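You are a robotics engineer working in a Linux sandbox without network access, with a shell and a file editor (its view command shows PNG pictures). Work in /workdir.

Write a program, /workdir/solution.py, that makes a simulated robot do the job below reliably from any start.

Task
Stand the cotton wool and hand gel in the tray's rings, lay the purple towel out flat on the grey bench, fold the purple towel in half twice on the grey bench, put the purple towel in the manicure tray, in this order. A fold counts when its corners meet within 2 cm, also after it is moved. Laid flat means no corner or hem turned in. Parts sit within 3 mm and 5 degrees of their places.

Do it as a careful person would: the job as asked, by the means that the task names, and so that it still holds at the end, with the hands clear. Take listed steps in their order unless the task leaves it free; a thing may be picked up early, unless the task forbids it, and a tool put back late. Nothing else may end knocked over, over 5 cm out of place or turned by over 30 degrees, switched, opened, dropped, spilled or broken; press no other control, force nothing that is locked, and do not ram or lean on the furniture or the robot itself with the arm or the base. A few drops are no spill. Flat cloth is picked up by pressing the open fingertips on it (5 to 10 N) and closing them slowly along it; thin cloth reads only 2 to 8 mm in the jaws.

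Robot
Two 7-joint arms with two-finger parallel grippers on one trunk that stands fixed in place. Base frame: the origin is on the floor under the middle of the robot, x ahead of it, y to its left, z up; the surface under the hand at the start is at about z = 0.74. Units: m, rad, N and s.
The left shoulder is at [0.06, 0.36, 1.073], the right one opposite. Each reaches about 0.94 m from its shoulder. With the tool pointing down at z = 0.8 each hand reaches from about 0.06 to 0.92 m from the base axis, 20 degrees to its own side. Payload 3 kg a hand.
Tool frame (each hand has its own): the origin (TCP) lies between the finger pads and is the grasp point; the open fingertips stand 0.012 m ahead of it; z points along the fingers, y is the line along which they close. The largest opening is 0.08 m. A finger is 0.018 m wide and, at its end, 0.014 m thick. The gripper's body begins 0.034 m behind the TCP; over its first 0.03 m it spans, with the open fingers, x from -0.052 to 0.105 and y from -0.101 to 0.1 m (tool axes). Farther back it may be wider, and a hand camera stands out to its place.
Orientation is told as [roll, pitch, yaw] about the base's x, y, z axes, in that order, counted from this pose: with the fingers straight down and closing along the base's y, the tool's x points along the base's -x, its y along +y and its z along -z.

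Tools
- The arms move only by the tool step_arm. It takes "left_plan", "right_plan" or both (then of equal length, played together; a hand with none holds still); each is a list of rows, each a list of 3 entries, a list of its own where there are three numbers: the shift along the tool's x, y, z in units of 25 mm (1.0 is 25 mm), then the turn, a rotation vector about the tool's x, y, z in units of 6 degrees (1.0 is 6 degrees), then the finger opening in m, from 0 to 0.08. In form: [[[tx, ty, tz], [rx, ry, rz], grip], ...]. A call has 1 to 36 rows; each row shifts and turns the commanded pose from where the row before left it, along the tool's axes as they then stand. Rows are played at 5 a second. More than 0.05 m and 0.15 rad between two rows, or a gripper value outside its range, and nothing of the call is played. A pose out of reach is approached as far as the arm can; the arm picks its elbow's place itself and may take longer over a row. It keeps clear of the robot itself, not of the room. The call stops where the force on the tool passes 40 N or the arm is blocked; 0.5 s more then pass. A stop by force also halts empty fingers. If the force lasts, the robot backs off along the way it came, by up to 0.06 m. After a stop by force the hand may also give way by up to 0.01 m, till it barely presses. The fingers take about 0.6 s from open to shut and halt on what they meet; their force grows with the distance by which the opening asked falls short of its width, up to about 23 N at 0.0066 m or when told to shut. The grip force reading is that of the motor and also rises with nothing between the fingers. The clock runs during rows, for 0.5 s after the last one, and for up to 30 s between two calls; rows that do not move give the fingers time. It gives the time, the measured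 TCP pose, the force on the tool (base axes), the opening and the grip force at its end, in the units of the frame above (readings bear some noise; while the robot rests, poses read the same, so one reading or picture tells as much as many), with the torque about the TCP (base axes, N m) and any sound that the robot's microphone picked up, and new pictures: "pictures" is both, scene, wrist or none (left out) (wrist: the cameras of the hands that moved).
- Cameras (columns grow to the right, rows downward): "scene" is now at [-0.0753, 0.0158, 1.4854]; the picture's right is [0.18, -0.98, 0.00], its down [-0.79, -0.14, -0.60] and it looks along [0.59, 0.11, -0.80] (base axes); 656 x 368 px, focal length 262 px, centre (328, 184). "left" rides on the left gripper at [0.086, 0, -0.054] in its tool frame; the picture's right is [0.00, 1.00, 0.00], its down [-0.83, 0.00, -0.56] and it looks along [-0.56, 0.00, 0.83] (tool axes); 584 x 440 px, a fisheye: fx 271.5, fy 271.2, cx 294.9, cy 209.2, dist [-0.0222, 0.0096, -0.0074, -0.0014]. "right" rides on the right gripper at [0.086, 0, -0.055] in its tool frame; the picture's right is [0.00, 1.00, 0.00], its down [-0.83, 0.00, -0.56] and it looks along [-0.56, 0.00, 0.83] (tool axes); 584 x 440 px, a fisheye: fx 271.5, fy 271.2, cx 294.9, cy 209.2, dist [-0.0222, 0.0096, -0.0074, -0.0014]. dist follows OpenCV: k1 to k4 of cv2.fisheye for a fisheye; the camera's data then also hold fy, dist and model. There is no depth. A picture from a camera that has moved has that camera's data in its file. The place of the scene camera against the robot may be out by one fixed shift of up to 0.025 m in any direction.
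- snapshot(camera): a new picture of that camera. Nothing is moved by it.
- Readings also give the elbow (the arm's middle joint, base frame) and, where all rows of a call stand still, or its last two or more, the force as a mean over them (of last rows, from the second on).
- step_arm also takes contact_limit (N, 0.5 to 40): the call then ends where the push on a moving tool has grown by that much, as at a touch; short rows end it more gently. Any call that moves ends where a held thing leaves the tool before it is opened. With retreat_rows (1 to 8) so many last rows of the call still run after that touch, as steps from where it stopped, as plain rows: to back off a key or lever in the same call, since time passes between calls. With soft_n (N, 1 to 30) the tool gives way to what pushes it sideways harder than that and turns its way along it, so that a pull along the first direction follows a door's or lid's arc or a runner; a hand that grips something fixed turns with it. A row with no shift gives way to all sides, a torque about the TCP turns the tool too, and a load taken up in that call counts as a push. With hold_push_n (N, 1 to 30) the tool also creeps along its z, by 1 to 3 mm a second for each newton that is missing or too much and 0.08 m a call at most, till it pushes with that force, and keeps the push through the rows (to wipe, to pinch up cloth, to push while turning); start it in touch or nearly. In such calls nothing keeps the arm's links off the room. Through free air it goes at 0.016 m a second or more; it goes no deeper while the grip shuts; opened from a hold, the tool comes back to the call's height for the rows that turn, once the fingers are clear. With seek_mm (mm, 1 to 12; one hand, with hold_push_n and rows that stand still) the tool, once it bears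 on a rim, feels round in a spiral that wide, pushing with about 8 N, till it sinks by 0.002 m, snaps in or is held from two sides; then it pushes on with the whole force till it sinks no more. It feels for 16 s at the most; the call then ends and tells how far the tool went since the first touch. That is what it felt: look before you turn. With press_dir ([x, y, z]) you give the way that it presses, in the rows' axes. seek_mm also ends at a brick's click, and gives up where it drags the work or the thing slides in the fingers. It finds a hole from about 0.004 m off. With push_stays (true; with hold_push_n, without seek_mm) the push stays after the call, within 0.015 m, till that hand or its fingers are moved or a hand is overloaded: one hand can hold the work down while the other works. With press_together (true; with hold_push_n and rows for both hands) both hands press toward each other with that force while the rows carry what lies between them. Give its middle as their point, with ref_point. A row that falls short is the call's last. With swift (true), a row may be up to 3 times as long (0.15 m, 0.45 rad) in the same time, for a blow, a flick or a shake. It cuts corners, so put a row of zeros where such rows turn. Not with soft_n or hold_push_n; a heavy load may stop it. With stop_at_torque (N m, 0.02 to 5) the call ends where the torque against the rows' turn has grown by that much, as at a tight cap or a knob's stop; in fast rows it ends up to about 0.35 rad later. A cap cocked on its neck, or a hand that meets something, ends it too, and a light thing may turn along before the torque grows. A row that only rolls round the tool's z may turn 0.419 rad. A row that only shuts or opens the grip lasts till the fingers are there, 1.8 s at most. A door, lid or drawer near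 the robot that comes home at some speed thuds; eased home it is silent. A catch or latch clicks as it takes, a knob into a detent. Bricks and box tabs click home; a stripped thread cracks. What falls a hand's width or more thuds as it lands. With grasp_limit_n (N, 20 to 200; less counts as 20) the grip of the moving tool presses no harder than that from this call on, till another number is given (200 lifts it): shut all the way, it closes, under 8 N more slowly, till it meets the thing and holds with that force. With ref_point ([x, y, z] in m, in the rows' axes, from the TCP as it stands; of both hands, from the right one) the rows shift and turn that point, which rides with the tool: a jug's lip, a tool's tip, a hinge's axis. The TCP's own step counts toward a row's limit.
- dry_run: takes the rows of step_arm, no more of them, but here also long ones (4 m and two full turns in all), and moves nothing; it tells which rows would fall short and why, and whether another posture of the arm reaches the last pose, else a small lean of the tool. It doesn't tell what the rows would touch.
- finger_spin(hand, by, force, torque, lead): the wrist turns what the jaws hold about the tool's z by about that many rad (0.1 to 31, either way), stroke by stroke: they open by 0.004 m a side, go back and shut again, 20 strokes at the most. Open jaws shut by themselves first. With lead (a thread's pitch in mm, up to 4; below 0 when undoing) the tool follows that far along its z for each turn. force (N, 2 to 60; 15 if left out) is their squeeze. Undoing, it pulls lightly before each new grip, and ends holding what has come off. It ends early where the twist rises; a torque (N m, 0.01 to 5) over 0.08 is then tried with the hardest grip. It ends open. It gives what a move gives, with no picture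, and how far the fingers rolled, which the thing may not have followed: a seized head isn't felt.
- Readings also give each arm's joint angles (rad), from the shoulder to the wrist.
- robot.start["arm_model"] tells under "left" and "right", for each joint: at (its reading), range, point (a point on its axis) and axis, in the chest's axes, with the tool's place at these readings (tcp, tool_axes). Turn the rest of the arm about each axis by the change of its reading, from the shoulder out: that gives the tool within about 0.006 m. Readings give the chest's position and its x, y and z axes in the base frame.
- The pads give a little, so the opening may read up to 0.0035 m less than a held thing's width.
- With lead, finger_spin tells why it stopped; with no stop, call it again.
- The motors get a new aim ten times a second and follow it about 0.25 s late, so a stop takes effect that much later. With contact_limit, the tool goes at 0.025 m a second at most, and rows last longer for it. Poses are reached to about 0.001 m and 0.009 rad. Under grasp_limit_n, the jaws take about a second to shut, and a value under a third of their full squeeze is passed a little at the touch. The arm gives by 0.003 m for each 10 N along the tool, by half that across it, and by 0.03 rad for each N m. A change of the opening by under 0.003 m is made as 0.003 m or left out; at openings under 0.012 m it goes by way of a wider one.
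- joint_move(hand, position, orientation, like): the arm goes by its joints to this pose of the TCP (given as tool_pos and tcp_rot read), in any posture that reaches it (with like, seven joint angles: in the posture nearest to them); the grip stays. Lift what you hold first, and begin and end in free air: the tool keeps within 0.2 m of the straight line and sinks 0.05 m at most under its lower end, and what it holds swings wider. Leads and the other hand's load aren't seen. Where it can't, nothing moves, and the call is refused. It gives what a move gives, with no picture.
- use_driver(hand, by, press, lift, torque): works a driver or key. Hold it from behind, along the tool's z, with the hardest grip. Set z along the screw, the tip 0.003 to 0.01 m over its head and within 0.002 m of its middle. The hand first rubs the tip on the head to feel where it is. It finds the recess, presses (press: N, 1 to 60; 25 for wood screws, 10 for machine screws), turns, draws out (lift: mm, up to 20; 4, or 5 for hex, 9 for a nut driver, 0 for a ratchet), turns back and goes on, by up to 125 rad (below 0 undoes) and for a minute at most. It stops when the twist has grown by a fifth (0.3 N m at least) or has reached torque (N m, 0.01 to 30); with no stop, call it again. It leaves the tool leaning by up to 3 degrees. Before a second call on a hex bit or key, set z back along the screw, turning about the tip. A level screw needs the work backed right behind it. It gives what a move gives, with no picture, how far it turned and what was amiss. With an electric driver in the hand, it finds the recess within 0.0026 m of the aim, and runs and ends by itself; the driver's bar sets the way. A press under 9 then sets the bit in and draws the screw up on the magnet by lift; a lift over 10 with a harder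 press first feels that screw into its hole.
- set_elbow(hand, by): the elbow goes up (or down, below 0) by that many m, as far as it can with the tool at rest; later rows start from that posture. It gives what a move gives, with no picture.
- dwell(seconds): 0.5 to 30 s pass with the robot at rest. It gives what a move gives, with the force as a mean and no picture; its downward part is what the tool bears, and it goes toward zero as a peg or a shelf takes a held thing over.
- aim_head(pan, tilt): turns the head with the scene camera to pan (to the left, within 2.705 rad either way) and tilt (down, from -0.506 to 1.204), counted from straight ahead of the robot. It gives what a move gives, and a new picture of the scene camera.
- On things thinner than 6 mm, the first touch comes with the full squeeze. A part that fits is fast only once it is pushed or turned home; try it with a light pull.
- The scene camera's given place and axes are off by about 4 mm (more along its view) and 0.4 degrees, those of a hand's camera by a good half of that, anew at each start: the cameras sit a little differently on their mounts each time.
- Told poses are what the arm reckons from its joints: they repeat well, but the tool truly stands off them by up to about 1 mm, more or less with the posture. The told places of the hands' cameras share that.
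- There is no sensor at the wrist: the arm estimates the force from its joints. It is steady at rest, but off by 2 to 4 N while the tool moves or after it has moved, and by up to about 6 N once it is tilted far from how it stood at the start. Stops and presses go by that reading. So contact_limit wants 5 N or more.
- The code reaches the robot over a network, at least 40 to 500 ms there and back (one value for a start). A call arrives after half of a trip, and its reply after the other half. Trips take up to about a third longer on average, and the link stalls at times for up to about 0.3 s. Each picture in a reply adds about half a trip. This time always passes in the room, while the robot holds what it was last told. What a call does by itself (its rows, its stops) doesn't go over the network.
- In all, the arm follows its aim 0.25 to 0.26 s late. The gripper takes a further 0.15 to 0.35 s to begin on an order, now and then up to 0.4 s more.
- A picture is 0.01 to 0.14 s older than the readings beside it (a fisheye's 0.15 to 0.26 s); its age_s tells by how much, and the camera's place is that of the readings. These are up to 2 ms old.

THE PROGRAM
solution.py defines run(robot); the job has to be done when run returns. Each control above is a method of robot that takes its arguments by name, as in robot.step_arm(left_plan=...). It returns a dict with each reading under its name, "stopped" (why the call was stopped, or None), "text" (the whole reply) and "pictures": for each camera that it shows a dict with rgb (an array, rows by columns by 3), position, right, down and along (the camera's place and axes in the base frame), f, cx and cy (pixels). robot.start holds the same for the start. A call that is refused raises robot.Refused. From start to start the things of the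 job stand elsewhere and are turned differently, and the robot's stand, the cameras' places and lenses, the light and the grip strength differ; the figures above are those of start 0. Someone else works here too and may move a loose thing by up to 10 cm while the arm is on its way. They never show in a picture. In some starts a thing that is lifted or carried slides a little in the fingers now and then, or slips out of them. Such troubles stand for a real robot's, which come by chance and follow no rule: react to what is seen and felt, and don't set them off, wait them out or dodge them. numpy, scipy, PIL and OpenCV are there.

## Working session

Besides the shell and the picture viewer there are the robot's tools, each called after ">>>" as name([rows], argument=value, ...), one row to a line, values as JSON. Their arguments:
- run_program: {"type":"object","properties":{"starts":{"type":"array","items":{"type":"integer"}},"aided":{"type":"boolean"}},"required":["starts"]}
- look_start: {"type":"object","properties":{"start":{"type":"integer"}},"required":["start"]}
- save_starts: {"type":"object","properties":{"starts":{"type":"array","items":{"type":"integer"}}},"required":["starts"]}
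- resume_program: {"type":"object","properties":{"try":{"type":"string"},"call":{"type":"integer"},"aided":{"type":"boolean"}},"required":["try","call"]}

Start 0 reads:
t: 0.0
left_tool_pos: [0.5232, 0.3102, 1.0862]
left_tcp_rot: [0.0, 0.0, 0.0]
left_wrist_force: [0.0, 0.0, 0.0]
left_wrist_torque: [0.0, 0.0, 0.0]
left_opening: 0.0799
left_grip_force: 0.1
left_joint angles: [0.024, -0.257, 0.079, 2.313, 0.023, 1.084, 0.089]
left_elbow: [0.0591, 0.3539, 1.3998]
right_tool_pos: [0.6405, -0.1047, 1.0675]
right_tcp_rot: [0.0, 0.0, 0.0]
right_wrist_force: [0.0, 0.0, 0.0]
right_wrist_torque: [0.0, 0.0, 0.0]
right_opening: 0.0799
right_grip_force: 0.1
right_joint angles: [0.326, 0.265, 0.098, 1.728, -0.028, 1.15, 0.433]
right_elbow: [0.211, -0.3001, 1.3559]
chest position: [-0.0001, -0.0, 1.073]
chest axes: [[1.0, 0.0, 0.0], [0.0, 1.0, 0.0], [0.0, 0.0, 1.0]]
head pan, tilt: [0.176, 0.923]
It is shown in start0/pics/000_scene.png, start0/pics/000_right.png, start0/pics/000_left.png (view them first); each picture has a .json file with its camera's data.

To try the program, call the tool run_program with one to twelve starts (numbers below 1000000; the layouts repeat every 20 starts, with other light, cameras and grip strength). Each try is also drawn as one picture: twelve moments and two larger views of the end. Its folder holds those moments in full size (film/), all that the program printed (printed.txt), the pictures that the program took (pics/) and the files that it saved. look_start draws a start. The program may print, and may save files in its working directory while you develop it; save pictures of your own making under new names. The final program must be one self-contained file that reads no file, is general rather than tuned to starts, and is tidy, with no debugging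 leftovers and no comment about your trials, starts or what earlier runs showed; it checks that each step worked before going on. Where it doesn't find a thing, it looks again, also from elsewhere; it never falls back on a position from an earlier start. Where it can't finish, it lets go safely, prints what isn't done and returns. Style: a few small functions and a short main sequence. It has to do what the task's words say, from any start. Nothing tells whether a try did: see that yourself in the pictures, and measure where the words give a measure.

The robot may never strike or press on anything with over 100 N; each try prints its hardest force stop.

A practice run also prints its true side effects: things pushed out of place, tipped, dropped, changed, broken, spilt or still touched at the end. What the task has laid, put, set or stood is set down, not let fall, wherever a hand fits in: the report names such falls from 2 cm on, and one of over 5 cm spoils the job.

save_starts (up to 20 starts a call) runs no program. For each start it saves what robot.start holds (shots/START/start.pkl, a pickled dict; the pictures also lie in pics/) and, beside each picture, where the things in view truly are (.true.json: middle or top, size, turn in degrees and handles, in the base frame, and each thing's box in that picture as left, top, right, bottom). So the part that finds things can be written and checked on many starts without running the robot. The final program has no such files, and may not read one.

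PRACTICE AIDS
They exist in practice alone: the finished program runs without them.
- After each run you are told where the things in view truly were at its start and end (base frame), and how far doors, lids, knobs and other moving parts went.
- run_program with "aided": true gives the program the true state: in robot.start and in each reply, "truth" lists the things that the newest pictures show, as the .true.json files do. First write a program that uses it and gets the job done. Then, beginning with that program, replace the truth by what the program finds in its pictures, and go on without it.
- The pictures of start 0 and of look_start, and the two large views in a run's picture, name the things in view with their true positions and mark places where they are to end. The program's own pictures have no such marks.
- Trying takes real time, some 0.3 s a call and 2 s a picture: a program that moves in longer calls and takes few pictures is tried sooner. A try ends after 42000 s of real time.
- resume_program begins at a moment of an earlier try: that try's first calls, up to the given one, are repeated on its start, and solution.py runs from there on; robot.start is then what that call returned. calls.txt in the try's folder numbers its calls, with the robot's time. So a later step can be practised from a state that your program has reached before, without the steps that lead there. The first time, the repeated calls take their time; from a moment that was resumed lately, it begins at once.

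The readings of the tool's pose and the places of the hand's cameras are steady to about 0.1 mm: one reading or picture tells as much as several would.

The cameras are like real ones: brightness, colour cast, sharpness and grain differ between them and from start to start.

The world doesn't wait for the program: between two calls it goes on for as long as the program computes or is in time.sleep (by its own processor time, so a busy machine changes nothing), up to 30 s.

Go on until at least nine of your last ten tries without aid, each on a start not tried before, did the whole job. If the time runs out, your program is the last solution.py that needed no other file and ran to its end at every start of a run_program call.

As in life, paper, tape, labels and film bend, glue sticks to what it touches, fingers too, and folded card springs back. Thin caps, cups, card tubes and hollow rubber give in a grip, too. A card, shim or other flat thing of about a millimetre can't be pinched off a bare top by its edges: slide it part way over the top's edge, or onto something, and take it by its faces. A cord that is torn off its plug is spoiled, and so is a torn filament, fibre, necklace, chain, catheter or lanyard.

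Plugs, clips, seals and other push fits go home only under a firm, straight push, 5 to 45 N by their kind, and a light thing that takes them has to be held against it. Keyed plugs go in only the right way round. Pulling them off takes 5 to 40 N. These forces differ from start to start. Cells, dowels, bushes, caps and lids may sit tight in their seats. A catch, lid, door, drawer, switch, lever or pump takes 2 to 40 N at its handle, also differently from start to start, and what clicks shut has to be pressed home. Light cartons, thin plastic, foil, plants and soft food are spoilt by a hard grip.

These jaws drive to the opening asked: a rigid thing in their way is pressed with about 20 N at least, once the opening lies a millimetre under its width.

```bash
cd /workdir; ls -laR . | head -50; cat start0/pics/*.json; nproc; free -g; python3 -c "import cv2, numpy, scipy; print(cv2.__version__, numpy.__version__, scipy.__version__)"; pip list 2>/dev/null
```

```text
.:
total 16
drwxr-xr-x  4 agent agent 4096 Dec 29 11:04 .
drwxr-xr-x 22 root  root  4096 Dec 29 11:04 ..
drwxr-xr-x  2 agent agent 4096 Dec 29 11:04 pics
drwxr-xr-x  3 agent agent 4096 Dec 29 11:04 start0

./pics:
total 8
drwxr-xr-x 2 agent agent 4096 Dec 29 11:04 .
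drwxr-xr-x 4 agent agent 4096 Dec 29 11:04 ..

./start0:
total 12
drwxr-xr-x 3 agent agent 4096 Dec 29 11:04 .
drwxr-xr-x 4 agent agent 4096 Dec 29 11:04 ..
drwxr-xr-x 2 agent agent 4096 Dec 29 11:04 pics

./start0/pics:
total 1044
drwxr-xr-x 2 agent agent   4096 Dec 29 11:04 .
drwxr-xr-x 3 agent agent   4096 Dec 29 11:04 ..
-rw-r--r-- 1 agent agent    271 Jan  1  1970 000_left.json
-rw-r--r-- 1 agent agent 304046 Jan  1  1970 000_left.png
-rw-r--r-- 1 agent agent    273 Jan  1  1970 000_right.json
-rw-r--r-- 1 agent agent 367119 Jan  1  1970 000_right.png
-rw-r--r-- 1 agent agent    198 Jan  1  1970 000_scene.json
-rw-r--r-- 1 agent agent 372297 Jan  1  1970 000_scene.png
{"position": [0.4381, 0.31, 1.1406], "right": [0.0011, 1.0, 0.0002], "down": [0.8266, -0.001, 0.5628], "along": [0.5628, -0.0004, -0.8266], "f": 271.5, "cx": 294.9, "cy": 209.2, "fy": 271.2, "dist": [-0.0222, 0.0096, -0.0074, -0.0014], "model": "fisheye", "age_s": 0.206}{"position": [0.5544, -0.1044, 1.1226], "right": [0.0003, 1.0, -0.0], "down": [0.8273, -0.0002, 0.5617], "along": [0.5617, -0.0003, -0.8273], "f": 271.5, "cx": 294.9, "cy": 209.2, "fy": 271.2, "dist": [-0.0222, 0.0096, -0.0074, -0.0014], "model": "fisheye", "age_s": 0.226}{"position": [-0.0753, 0.0158, 1.4854], "right": [0.1753, -0.9845, 0.0], "down": [-0.785, -0.1398, -0.6036], "along": [0.5942, 0.1058, -0.7973], "f": 262.1, "cx": 328.0, "cy": 184.0, "age_s": 0.114}2
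               total        used        free      shared  buff/cache   available
Mem:               3           0           3           0           0           3
Swap:              0           0           0
4.12.0 2.3.5 1.16.1
```

View /workdir/start0/pics/000_scene.png

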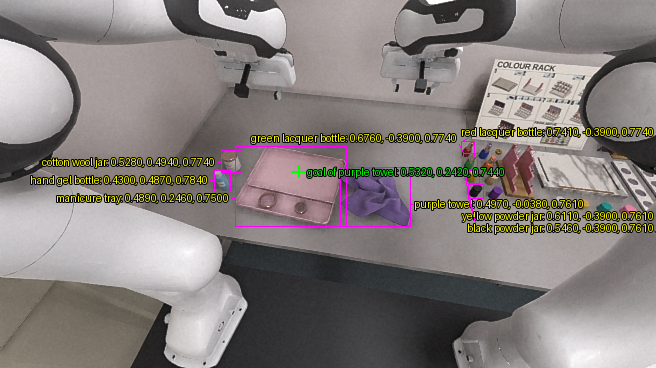

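View /workdir/start0/pics/000_right.png

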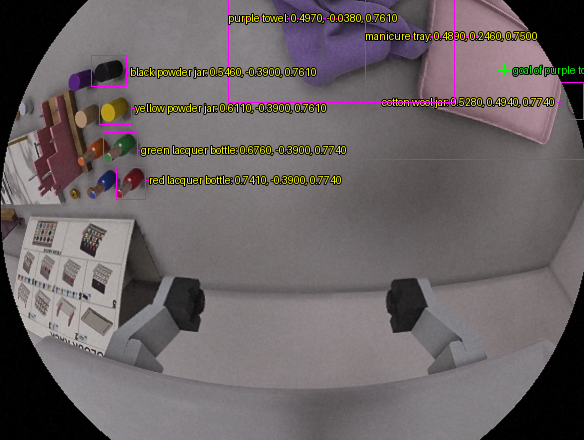

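View /workdir/start0/pics/000_left.png

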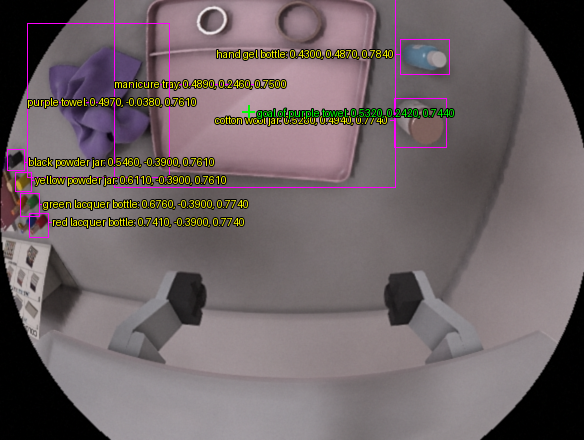

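>>> save_starts(starts=[0,1,2,3,4,5,6,7,8,9,10,11,12,13,14,15,16,17,18,19])

```text
shots/0: start.pkl, pics/000_scene.true.json, pics/000_right.true.json, pics/000_left.true.json
shots/1: start.pkl, pics/000_scene.true.json, pics/000_right.true.json, pics/000_left.true.json
shots/2: start.pkl, pics/000_scene.true.json, pics/000_right.true.json, pics/000_left.true.json
shots/3: start.pkl, pics/000_scene.true.json, pics/000_right.true.json, pics/000_left.true.json
shots/4: start.pkl, pics/000_scene.true.json, pics/000_right.true.json, pics/000_left.true.json
shots/5: start.pkl, pics/000_scene.true.json, pics/000_right.true.json, pics/000_left.true.json
shots/6: start.pkl, pics/000_scene.true.json, pics/000_right.true.json, pics/000_left.true.json
shots/7: start.pkl, pics/000_scene.true.json, pics/000_right.true.json, pics/000_left.true.json
shots/8: start.pkl, pics/000_scene.true.json, pics/000_right.true.json, pics/000_left.true.json
shots/9: start.pkl, pics/000_scene.true.json, pics/000_right.true.json, pics/000_left.true.json
shots/10: start.pkl, pics/000_scene.true.json, pics/000_right.true.json, pics/000_left.true.json
shots/11: start.pkl, pics/000_scene.true.json, pics/000_right.true.json, pics/000_left.true.json
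shots/12: start.pkl, pics/000_scene.true.json, pics/000_right.true.json, pics/000_left.true.json
shots/13: start.pkl, pics/000_scene.true.json, pics/000_right.true.json, pics/000_left.true.json
shots/14: start.pkl, pics/000_scene.true.json, pics/000_right.true.json, pics/000_left.true.json
shots/15: start.pkl, pics/000_scene.true.json, pics/000_right.true.json, pics/000_left.true.json
shots/16: start.pkl, pics/000_scene.true.json, pics/000_right.true.json, pics/000_left.true.json
shots/17: start.pkl, pics/000_scene.true.json, pics/000_right.true.json, pics/000_left.true.json
shots/18: start.pkl, pics/000_scene.true.json, pics/000_right.true.json, pics/000_left.true.json
shots/19: start.pkl, pics/000_scene.true.json, pics/000_right.true.json, pics/000_left.true.json
```

```bash
cd /workdir; ls -R shots/0; cat shots/0/pics/000_scene.true.json; echo; python3 -c "
import pickle
d=pickle.load(open('shots/0/start.pkl','rb'))
for k,v in d.items():
    if k=='pictures':
        for c,p in v.items(): print(c,{a:(b if a!='rgb' else b.shape) for a,b in p.items()})
    else: print(k,':',v)
"
```

```text
shots/0:
pics
start.pkl

shots/0/pics:
000_left.json
000_left.png
000_left.true.json
000_right.json
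000_right.png
000_right.true.json
000_scene.json
000_scene.png
000_scene.true.json
{"time_s": 0.0, "things": [{"name": "manicure tray", "centre": [0.489, 0.246, 0.75], "size": [0.29, 0.33, 0.02], "yaw": -5.0, "tilt": 0, "foot_top_z": [0.74, 0.76], "box": [235, 146, 346, 226]}, {"name": "cotton wool jar", "centre": [0.528, 0.494, 0.774], "size": [0.052, 0.052, 0.068], "yaw": -118.0, "tilt": 0, "foot_top_z": [0.74, 0.808], "box": [221, 150, 241, 172]}, {"name": "hand gel bottle", "centre": [0.43, 0.487, 0.784], "size": [0.034, 0.034, 0.088], "yaw": -101.0, "tilt": 0, "foot_top_z": [0.74, 0.828], "box": [214, 170, 230, 191]}, {"name": "purple towel", "centre": [0.497, -0.038, 0.761], "corners": [[0.383, -0.006, 0.747], [0.375, -0.159, 0.754], [0.604, -0.081, 0.75], [0.522, 0.079, 0.764]], "top_z": 0.802, "own_corners": [[0.565, -0.018, 0.743], [0.523, 0.059, 0.743], [0.428, 0.068, 0.744], [0.375, -0.159, 0.754]], "lies_open": 0.31, "box": [340, 167, 410, 226]}, {"name": "grey bench", "top": [0.647, -0.31, 0.74], "size": [2.06, 0.782], "yaw": 90.0}, {"name": "manicure tray", "top": [0.532, 0.242, 0.744], "size": [0.192, 0.32], "yaw": 175.0}, {"name": "green lacquer bottle", "centre": [0.676, -0.39, 0.774], "size": [0.03, 0.03, 0.068], "yaw": -90.0, "tilt": 0, "foot_top_z": [0.74, 0.808], "box": [463, 153, 477, 170]}, {"name": "yellow powder jar", "centre": [0.611, -0.39, 0.761], "size": [0.03, 0.03, 0.042], "yaw": -90.0, "tilt": 0, "foot_top_z": [0.74, 0.782], "box": [466, 170, 479, 183]}, {"name": "red lacquer bottle", "centre": [0.741, -0.39, 0.774], "size": [0.03, 0.03, 0.068], "yaw": -90.0, "tilt": 0, "foot_top_z": [0.74, 0.808], "box": [461, 141, 474, 157]}, {"name": "black powder jar", "centre": [0.546, -0.39, 0.761], "size": [0.03, 0.03, 0.042], "yaw": -90.0, "tilt":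 0, "foot_top_z": [0.74, 0.782], "box": [468, 184, 483, 198]}]}
stopped : None
text : t: 0.0
left_tool_pos: [0.5232, 0.3102, 1.0862]
left_tcp_rot: [0.0, 0.0, 0.0]
left_wrist_force: [0.0, 0.0, 0.0]
left_wrist_torque: [0.0, 0.0, 0.0]
left_opening: 0.0799
left_grip_force: 0.1
left_joint angles: [0.024, -0.257, 0.079, 2.313, 0.023, 1.084, 0.089]
left_elbow: [0.0591, 0.3539, 1.3998]
right_tool_pos: [0.6405, -0.1047, 1.0675]
right_tcp_rot: [0.0, 0.0, 0.0]
right_wrist_force: [0.0, 0.0, 0.0]
right_wrist_torque: [0.0, 0.0, 0.0]
right_opening: 0.0799
right_grip_force: 0.1
right_joint angles: [0.326, 0.265, 0.098, 1.728, -0.028, 1.15, 0.433]
right_elbow: [0.211, -0.3001, 1.3559]
chest position: [-0.0001, -0.0, 1.073]
chest axes: [[1.0, 0.0, 0.0], [0.0, 1.0, 0.0], [0.0, 0.0, 1.0]]
head pan, tilt: [0.176, 0.923]
t : 0.0
left_tool_pos : [0.5232, 0.3102, 1.0862]
left_tcp_rot : [0.0, 0.0, 0.0]
left_wrist_force : [0.0, 0.0, 0.0]
left_wrist_torque : [0.0, 0.0, 0.0]
left_opening : 0.0799
left_grip_force : 0.1
left_joint angles : [0.024, -0.257, 0.079, 2.313, 0.023, 1.084, 0.089]
left_elbow : [0.0591, 0.3539, 1.3998]
right_tool_pos : [0.6405, -0.1047, 1.0675]
right_tcp_rot : [0.0, 0.0, 0.0]
right_wrist_force : [0.0, 0.0, 0.0]
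right_wrist_torque : [0.0, 0.0, 0.0]
right_opening : 0.0799
right_grip_force : 0.1
right_joint angles : [0.326, 0.265, 0.098, 1.728, -0.028, 1.15, 0.433]
right_elbow : [0.211, -0.3001, 1.3559]
chest position : [-0.0001, -0.0, 1.073]
chest axes : [[1.0, 0.0, 0.0], [0.0, 1.0, 0.0], [0.0, 0.0, 1.0]]
head pan, tilt : [0.176, 0.923]
scene {'position': array([-0.0753,  0.0158,  1.4854]), 'right': array([ 0.1753, -0.9845,  0.    ]), 'down': array([-0.785 , -0.1398, -0.6036]), 'along': array([ 0.5942,  0.1058, -0.7973]), 'f': 262.1, 'cx': 328.0, 'cy': 184.0, 'age_s': 0.114, 'rgb': (368, 656, 3)}
right {'position': array([ 0.5544, -0.1044,  1.1226]), 'right': array([ 3.e-04,  1.e+00, -0.e+00]), 'down': array([ 8.273e-01, -2.000e-04,  5.617e-01]), 'along': array([ 5.617e-01, -3.000e-04, -8.273e-01]), 'f': 271.5, 'cx': 294.9, 'cy': 209.2, 'fy': 271.2, 'dist': array([-0.0222,  0.0096, -0.0074, -0.0014]), 'model': 'fisheye', 'age_s': 0.226, 'rgb': (440, 584, 3)}
left {'position': array([0.4381, 0.31  , 1.1406]), 'right': array([1.1e-03, 1.0e+00, 2.0e-04]), 'down': array([ 0.8266, -0.001 ,  0.5628]), 'along': array([ 5.628e-01, -4.000e-04, -8.266e-01]), 'f': 271.5, 'cx': 294.9, 'cy': 209.2, 'fy': 271.2, 'dist': array([-0.0222,  0.0096, -0.0074, -0.0014]), 'model': 'fisheye', 'age_s': 0.206, 'rgb': (440, 584, 3)}
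arm_model : {'left': {'at': [0.02374, -0.25726, 0.07871, 2.31291, 0.02217, 1.08455, 0.08919], 'range': [[-2.86234, 2.86234], [-1.72788, 1.72788], [-2.86234, 2.86234], [0.10472, 3.03687], [-2.86234, 2.86234], [-0.57596, 3.12414], [-3.64774, 2.07694]], 'point': [[0.06, 0.36, 0.0], [0.06, 0.36, 0.0], [-0.0204, 0.3619, 0.3056], [0.059, 0.3535, 0.3265], [0.4354, 0.318, 0.2202], [0.4354, 0.318, 0.2202], [0.5231, 0.3101, 0.1133]], 'axis': [[0.0, 0.0, -1.0], [0.0238, 0.9997, 0.0], [0.2544, -0.006, -0.9671], [0.0997, 0.9948, 0.02], [-0.8809, 0.0789, 0.4667], [0.0894, 0.996, 0.0004], [-0.0006, -0.0004, 1.0]], 'slides': [False, False, False, False, False, False, False], 'tcp': [0.5232, 0.3102, 0.0133], 'tool_axes': [[-1.0, 0.0004, -0.0006], [0.0004, 1.0, 0.0004], [0.0006, 0.0004, -1.0]]}, 'right': {'at': [0.32655, 0.26529, 0.09791, 1.72823, -0.02827, 1.14982, 0.43232], 'range': [[-2.86234, 2.86234], [-1.72788, 1.72788], [-2.86234, 2.86234], [0.10472, 3.03687], [-2.86234, 2.86234], [-0.57596, 3.12414], [-3.64774, 2.07694]], 'point': [[0.06, -0.36, 0.0], [0.06, -0.36, 0.0], [0.1385, -0.3334, 0.305], [0.2109, -0.3004, 0.2834], [0.5607, -0.1415, 0.2017], [0.5607, -0.1415, 0.2017], [0.6405, -0.1046, 0.0946]], 'axis': [[0.0, 0.0, 1.0], [-0.3207, 0.9472, 0.0], [0.2483, 0.0841, 0.965], [-0.4085, 0.9124, 0.0256], [0.8285, 0.3825, -0.4089], [-0.4192, 0.9079, -0.0001], [-0.0002, -0.0002, -1.0]], 'slides': [False, False, False, False, False, False, False], 'tcp': [0.6405, -0.1046, -0.0054], 'tool_axes': [[-1.0, -0.0002, 0.0002], [-0.0002, 1.0, -0.0002], [-0.0002, -0.0002, -1.0]]}}
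```

```bash
cd /workdir; mkdir -p dev; python3 -c "
import pickle, numpy as np, cv2
ims=[]
for s in range(20):
    d=pickle.load(open(f'shots/{s}/start.pkl','rb'))
    im=d['pictures']['scene']['rgb'][:,:,::-1].copy()
    print(s,im.shape,d['pictures']['scene']['f'],d['pictures']['scene']['position'],d['head pan, tilt'],d['left_tool_pos'],d['right_tool_pos'],d['left_tcp_rot'],d['right_tcp_rot'],d['chest position'])
    im=cv2.resize(im,(656,368))
    cv2.putText(im,str(s),(5,25),0,1,(0,255,255),2)
    ims.append(im)
for k in range(0,20,6):
    g=ims[k:k+6]
    while len(g)<6: g.append(np.zeros_like(ims[0]))
    cv2.imwrite(f'dev/m{k//6}.png',np.vstack([np.hstack(g[i:i+2]) for i in (0,2,4)]))
"
```

```text
0 (368, 656, 3) 262.1 [-0.0753  0.0158  1.4854] [0.176, 0.923] [0.5232, 0.3102, 1.0862] [0.6405, -0.1047, 1.0675] [0.0, 0.0, 0.0] [0.0, 0.0, 0.0] [-0.0001, -0.0, 1.073]
1 (368, 656, 3) 251.4 [-0.0732  0.0188  1.4886] [0.204, 0.888] [0.4873, 0.2467, 0.9949] [0.6246, -0.2392, 0.9812] [0.0, 0.0, 0.0] [0.0, 0.0, -0.002] [0.0, 0.0002, 1.0731]
2 (368, 656, 3) 233.9 [-0.0739  0.0084  1.4858] [0.093, 0.918] [0.4998, 0.1792, 1.045] [0.5375, -0.3376, 1.077] [0.0, 0.0, 0.0] [0.0, 0.0, 0.0] [0.0001, 0.0002, 1.0732]
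3 (368, 656, 3) 223.7 [-0.0751  0.02    1.4865] [0.222, 0.911] [0.4424, 0.3133, 1.0637] [0.6662, -0.1778, 0.9798] [0.0, -0.002, 0.0] [0.0, 0.0, 0.002] [0.0, -0.0001, 1.0729]
4 (368, 656, 3) 277.1 [-0.0756  0.0161  1.4852] [0.182, 0.925] [0.5102, 0.3352, 1.0324] [0.647, -0.1499, 1.0801] [0.0, 0.0, 0.002] [0.0, 0.0, 0.0] [-0.0, -0.0001, 1.0731]
5 (368, 656, 3) 268.3 [-0.0774  0.0165  1.4832] [0.188, 0.948] [0.5599, 0.3182, 1.0241] [0.5576, -0.2075, 0.9881] [0.0, 0.0, 0.002] [0.0, 0.0, 0.002] [0.0, 0.0001, 1.0731]
6 (368, 656, 3) 271.9 [-0.0707  0.0135  1.4906] [0.145, 0.866] [0.5414, 0.114, 1.0812] [0.5148, -0.3233, 1.0433] [0.0, 0.0, 0.0] [0.0, 0.0, 0.002] [-0.0001, 0.0001, 1.0731]
7 (368, 656, 3) 240.0 [-0.072   0.0197  1.4904] [0.211, 0.869] [0.6189, 0.247, 1.0637] [0.634, -0.167, 1.0966] [0.0, 0.0, 0.0] [0.0, 0.0, -0.002] [0.0002, -0.0, 1.073]
8 (368, 656, 3) 233.3 [-0.0753  0.0138  1.4851] [0.154, 0.927] [0.4531, 0.2594, 0.979] [0.5444, -0.1093, 1.0022] [0.0, 0.0, 0.0] [0.0, 0.0, 0.002] [0.0, -0.0002, 1.0729]
9 (368, 656, 3) 231.6 [-0.0771  0.0175  1.4837] [0.199, 0.942] [0.5188, 0.3024, 0.9866] [0.5852, -0.1654, 1.0636] [0.0, 0.0, 0.0] [0.0, -0.002, 0.003] [0.0, -0.0, 1.073]
10 (368, 656, 3) 254.5 [-0.0767  0.0224  1.4855] [0.251, 0.922] [0.5065, 0.2485, 0.9975] [0.5442, -0.1828, 1.0824] [0.002, 0.0, 0.0] [0.0, 0.002, 0.0] [-0.0001, 0.0, 1.0728]
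11 (368, 656, 3) 228.6 [-0.0774  0.0166  1.4834] [0.19, 0.946] [0.4406, 0.2704, 1.0731] [0.5358, -0.139, 1.0554] [0.0, 0.0, 0.002] [0.0, 0.001, -0.002] [-0.0001, 0.0, 1.0732]
12 (368, 656, 3) 234.3 [-0.0763  0.0175  1.4846] [0.197, 0.932] [0.5868, 0.3445, 1.0131] [0.5452, -0.1678, 1.0691] [0.0, 0.0, 0.0] [0.0, 0.0, 0.0] [-0.0001, 0.0001, 1.0731]
13 (368, 656, 3) 289.8 [-0.0723  0.0079  1.4877] [0.087, 0.897] [0.5936, 0.1557, 1.0882] [0.5262, -0.3048, 1.0123] [0.0, 0.0, 0.0] [0.0, 0.0, 0.002] [0.0001, -0.0001, 1.073]
14 (368, 656, 3) 303.9 [-0.0736  0.0172  1.4877] [0.188, 0.897] [0.4705, 0.4076, 1.0343] [0.4094, -0.0326, 1.0525] [-0.001, 0.0, 0.0] [0.0, -0.002, 0.0] [0.0001, -0.0001, 1.0731]
15 (368, 656, 3) 277.6 [-0.0757  0.0167  1.4852] [0.187, 0.925] [0.4762, 0.2356, 0.9903] [0.665, -0.1945, 1.0115] [0.0, 0.0, 0.002] [0.0, 0.0, 0.002] [0.0001, -0.0001, 1.0731]
16 (368, 656, 3) 301.8 [-0.0743  0.0164  1.4867] [0.182, 0.908] [0.4824, 0.2435, 1.0078] [0.4782, -0.0813, 1.0146] [0.0, 0.0, 0.0] [0.0, 0.0, 0.0] [0.0001, -0.0002, 1.0729]
17 (368, 656, 3) 254.9 [-0.0759  0.0113  1.484 ] [0.127, 0.939] [0.5362, 0.2854, 1.0441] [0.5181, -0.2104, 1.0517] [0.0, 0.0, 0.0] [0.0, -0.002, 0.0] [0.0001, 0.0001, 1.073]
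18 (368, 656, 3) 260.3 [-0.0706  0.0161  1.4912] [0.171, 0.86] [0.5894, 0.273, 1.0704] [0.5891, -0.2724, 0.9998] [0.0, 0.0, 0.002] [0.002, -0.002, 0.0] [0.0002, -0.0001, 1.073]
19 (368, 656, 3) 257.5 [-0.0757  0.0218  1.4865] [0.243, 0.911] [0.4809, 0.2677, 0.9957] [0.5963, -0.2168, 1.0271] [0.0, 0.0, 0.0] [0.0, 0.0, 0.0] [0.0, 0.0001, 1.073]
```

View /workdir/dev/m0.png

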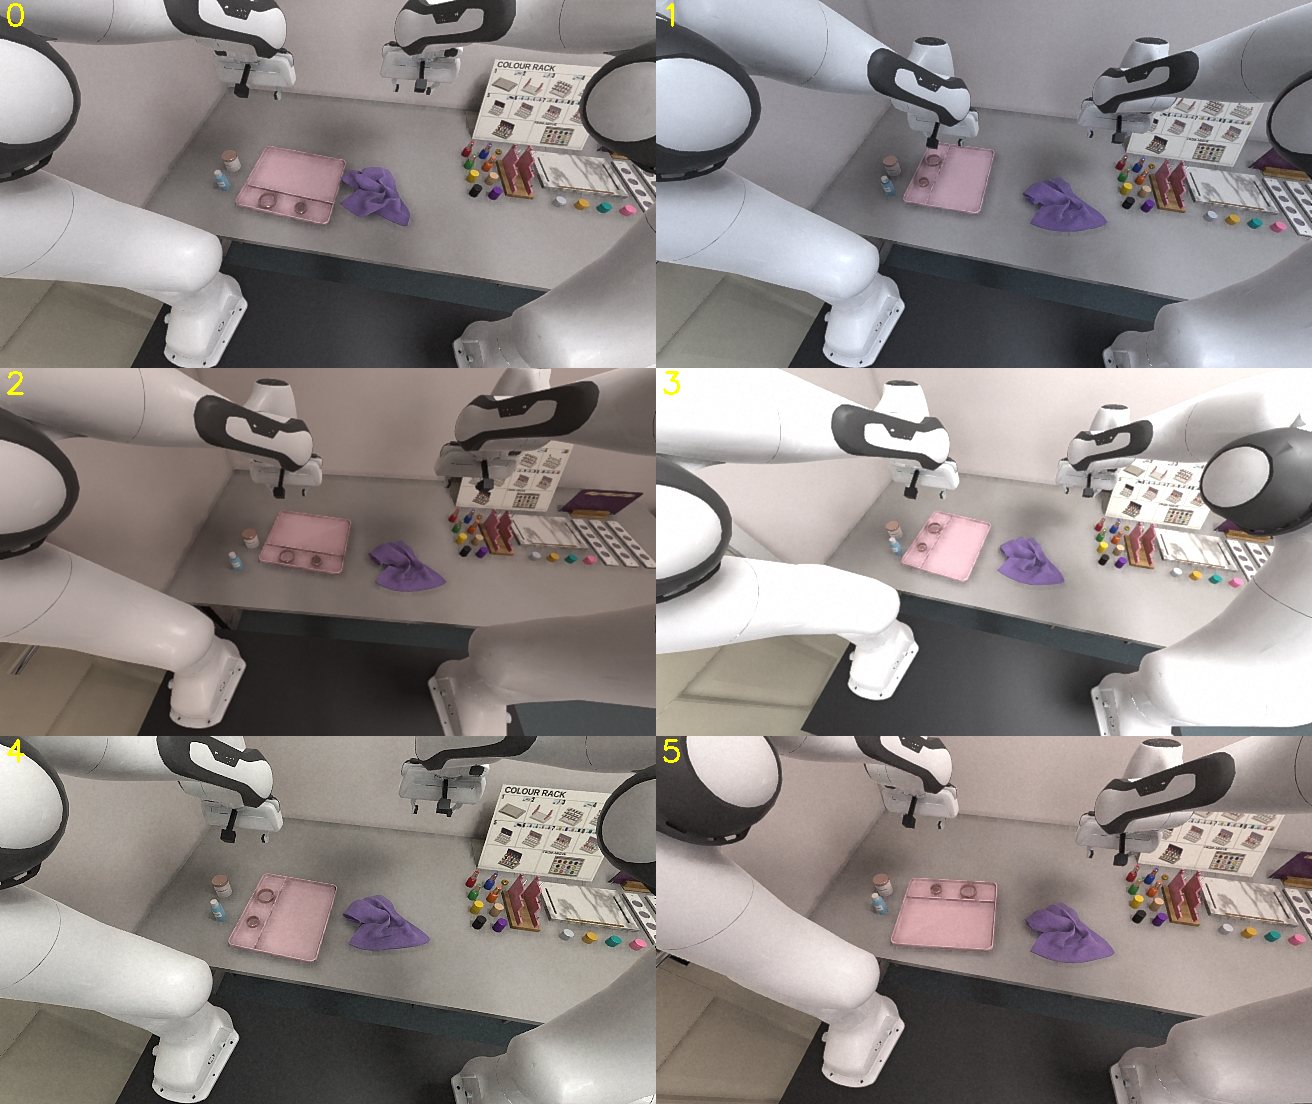

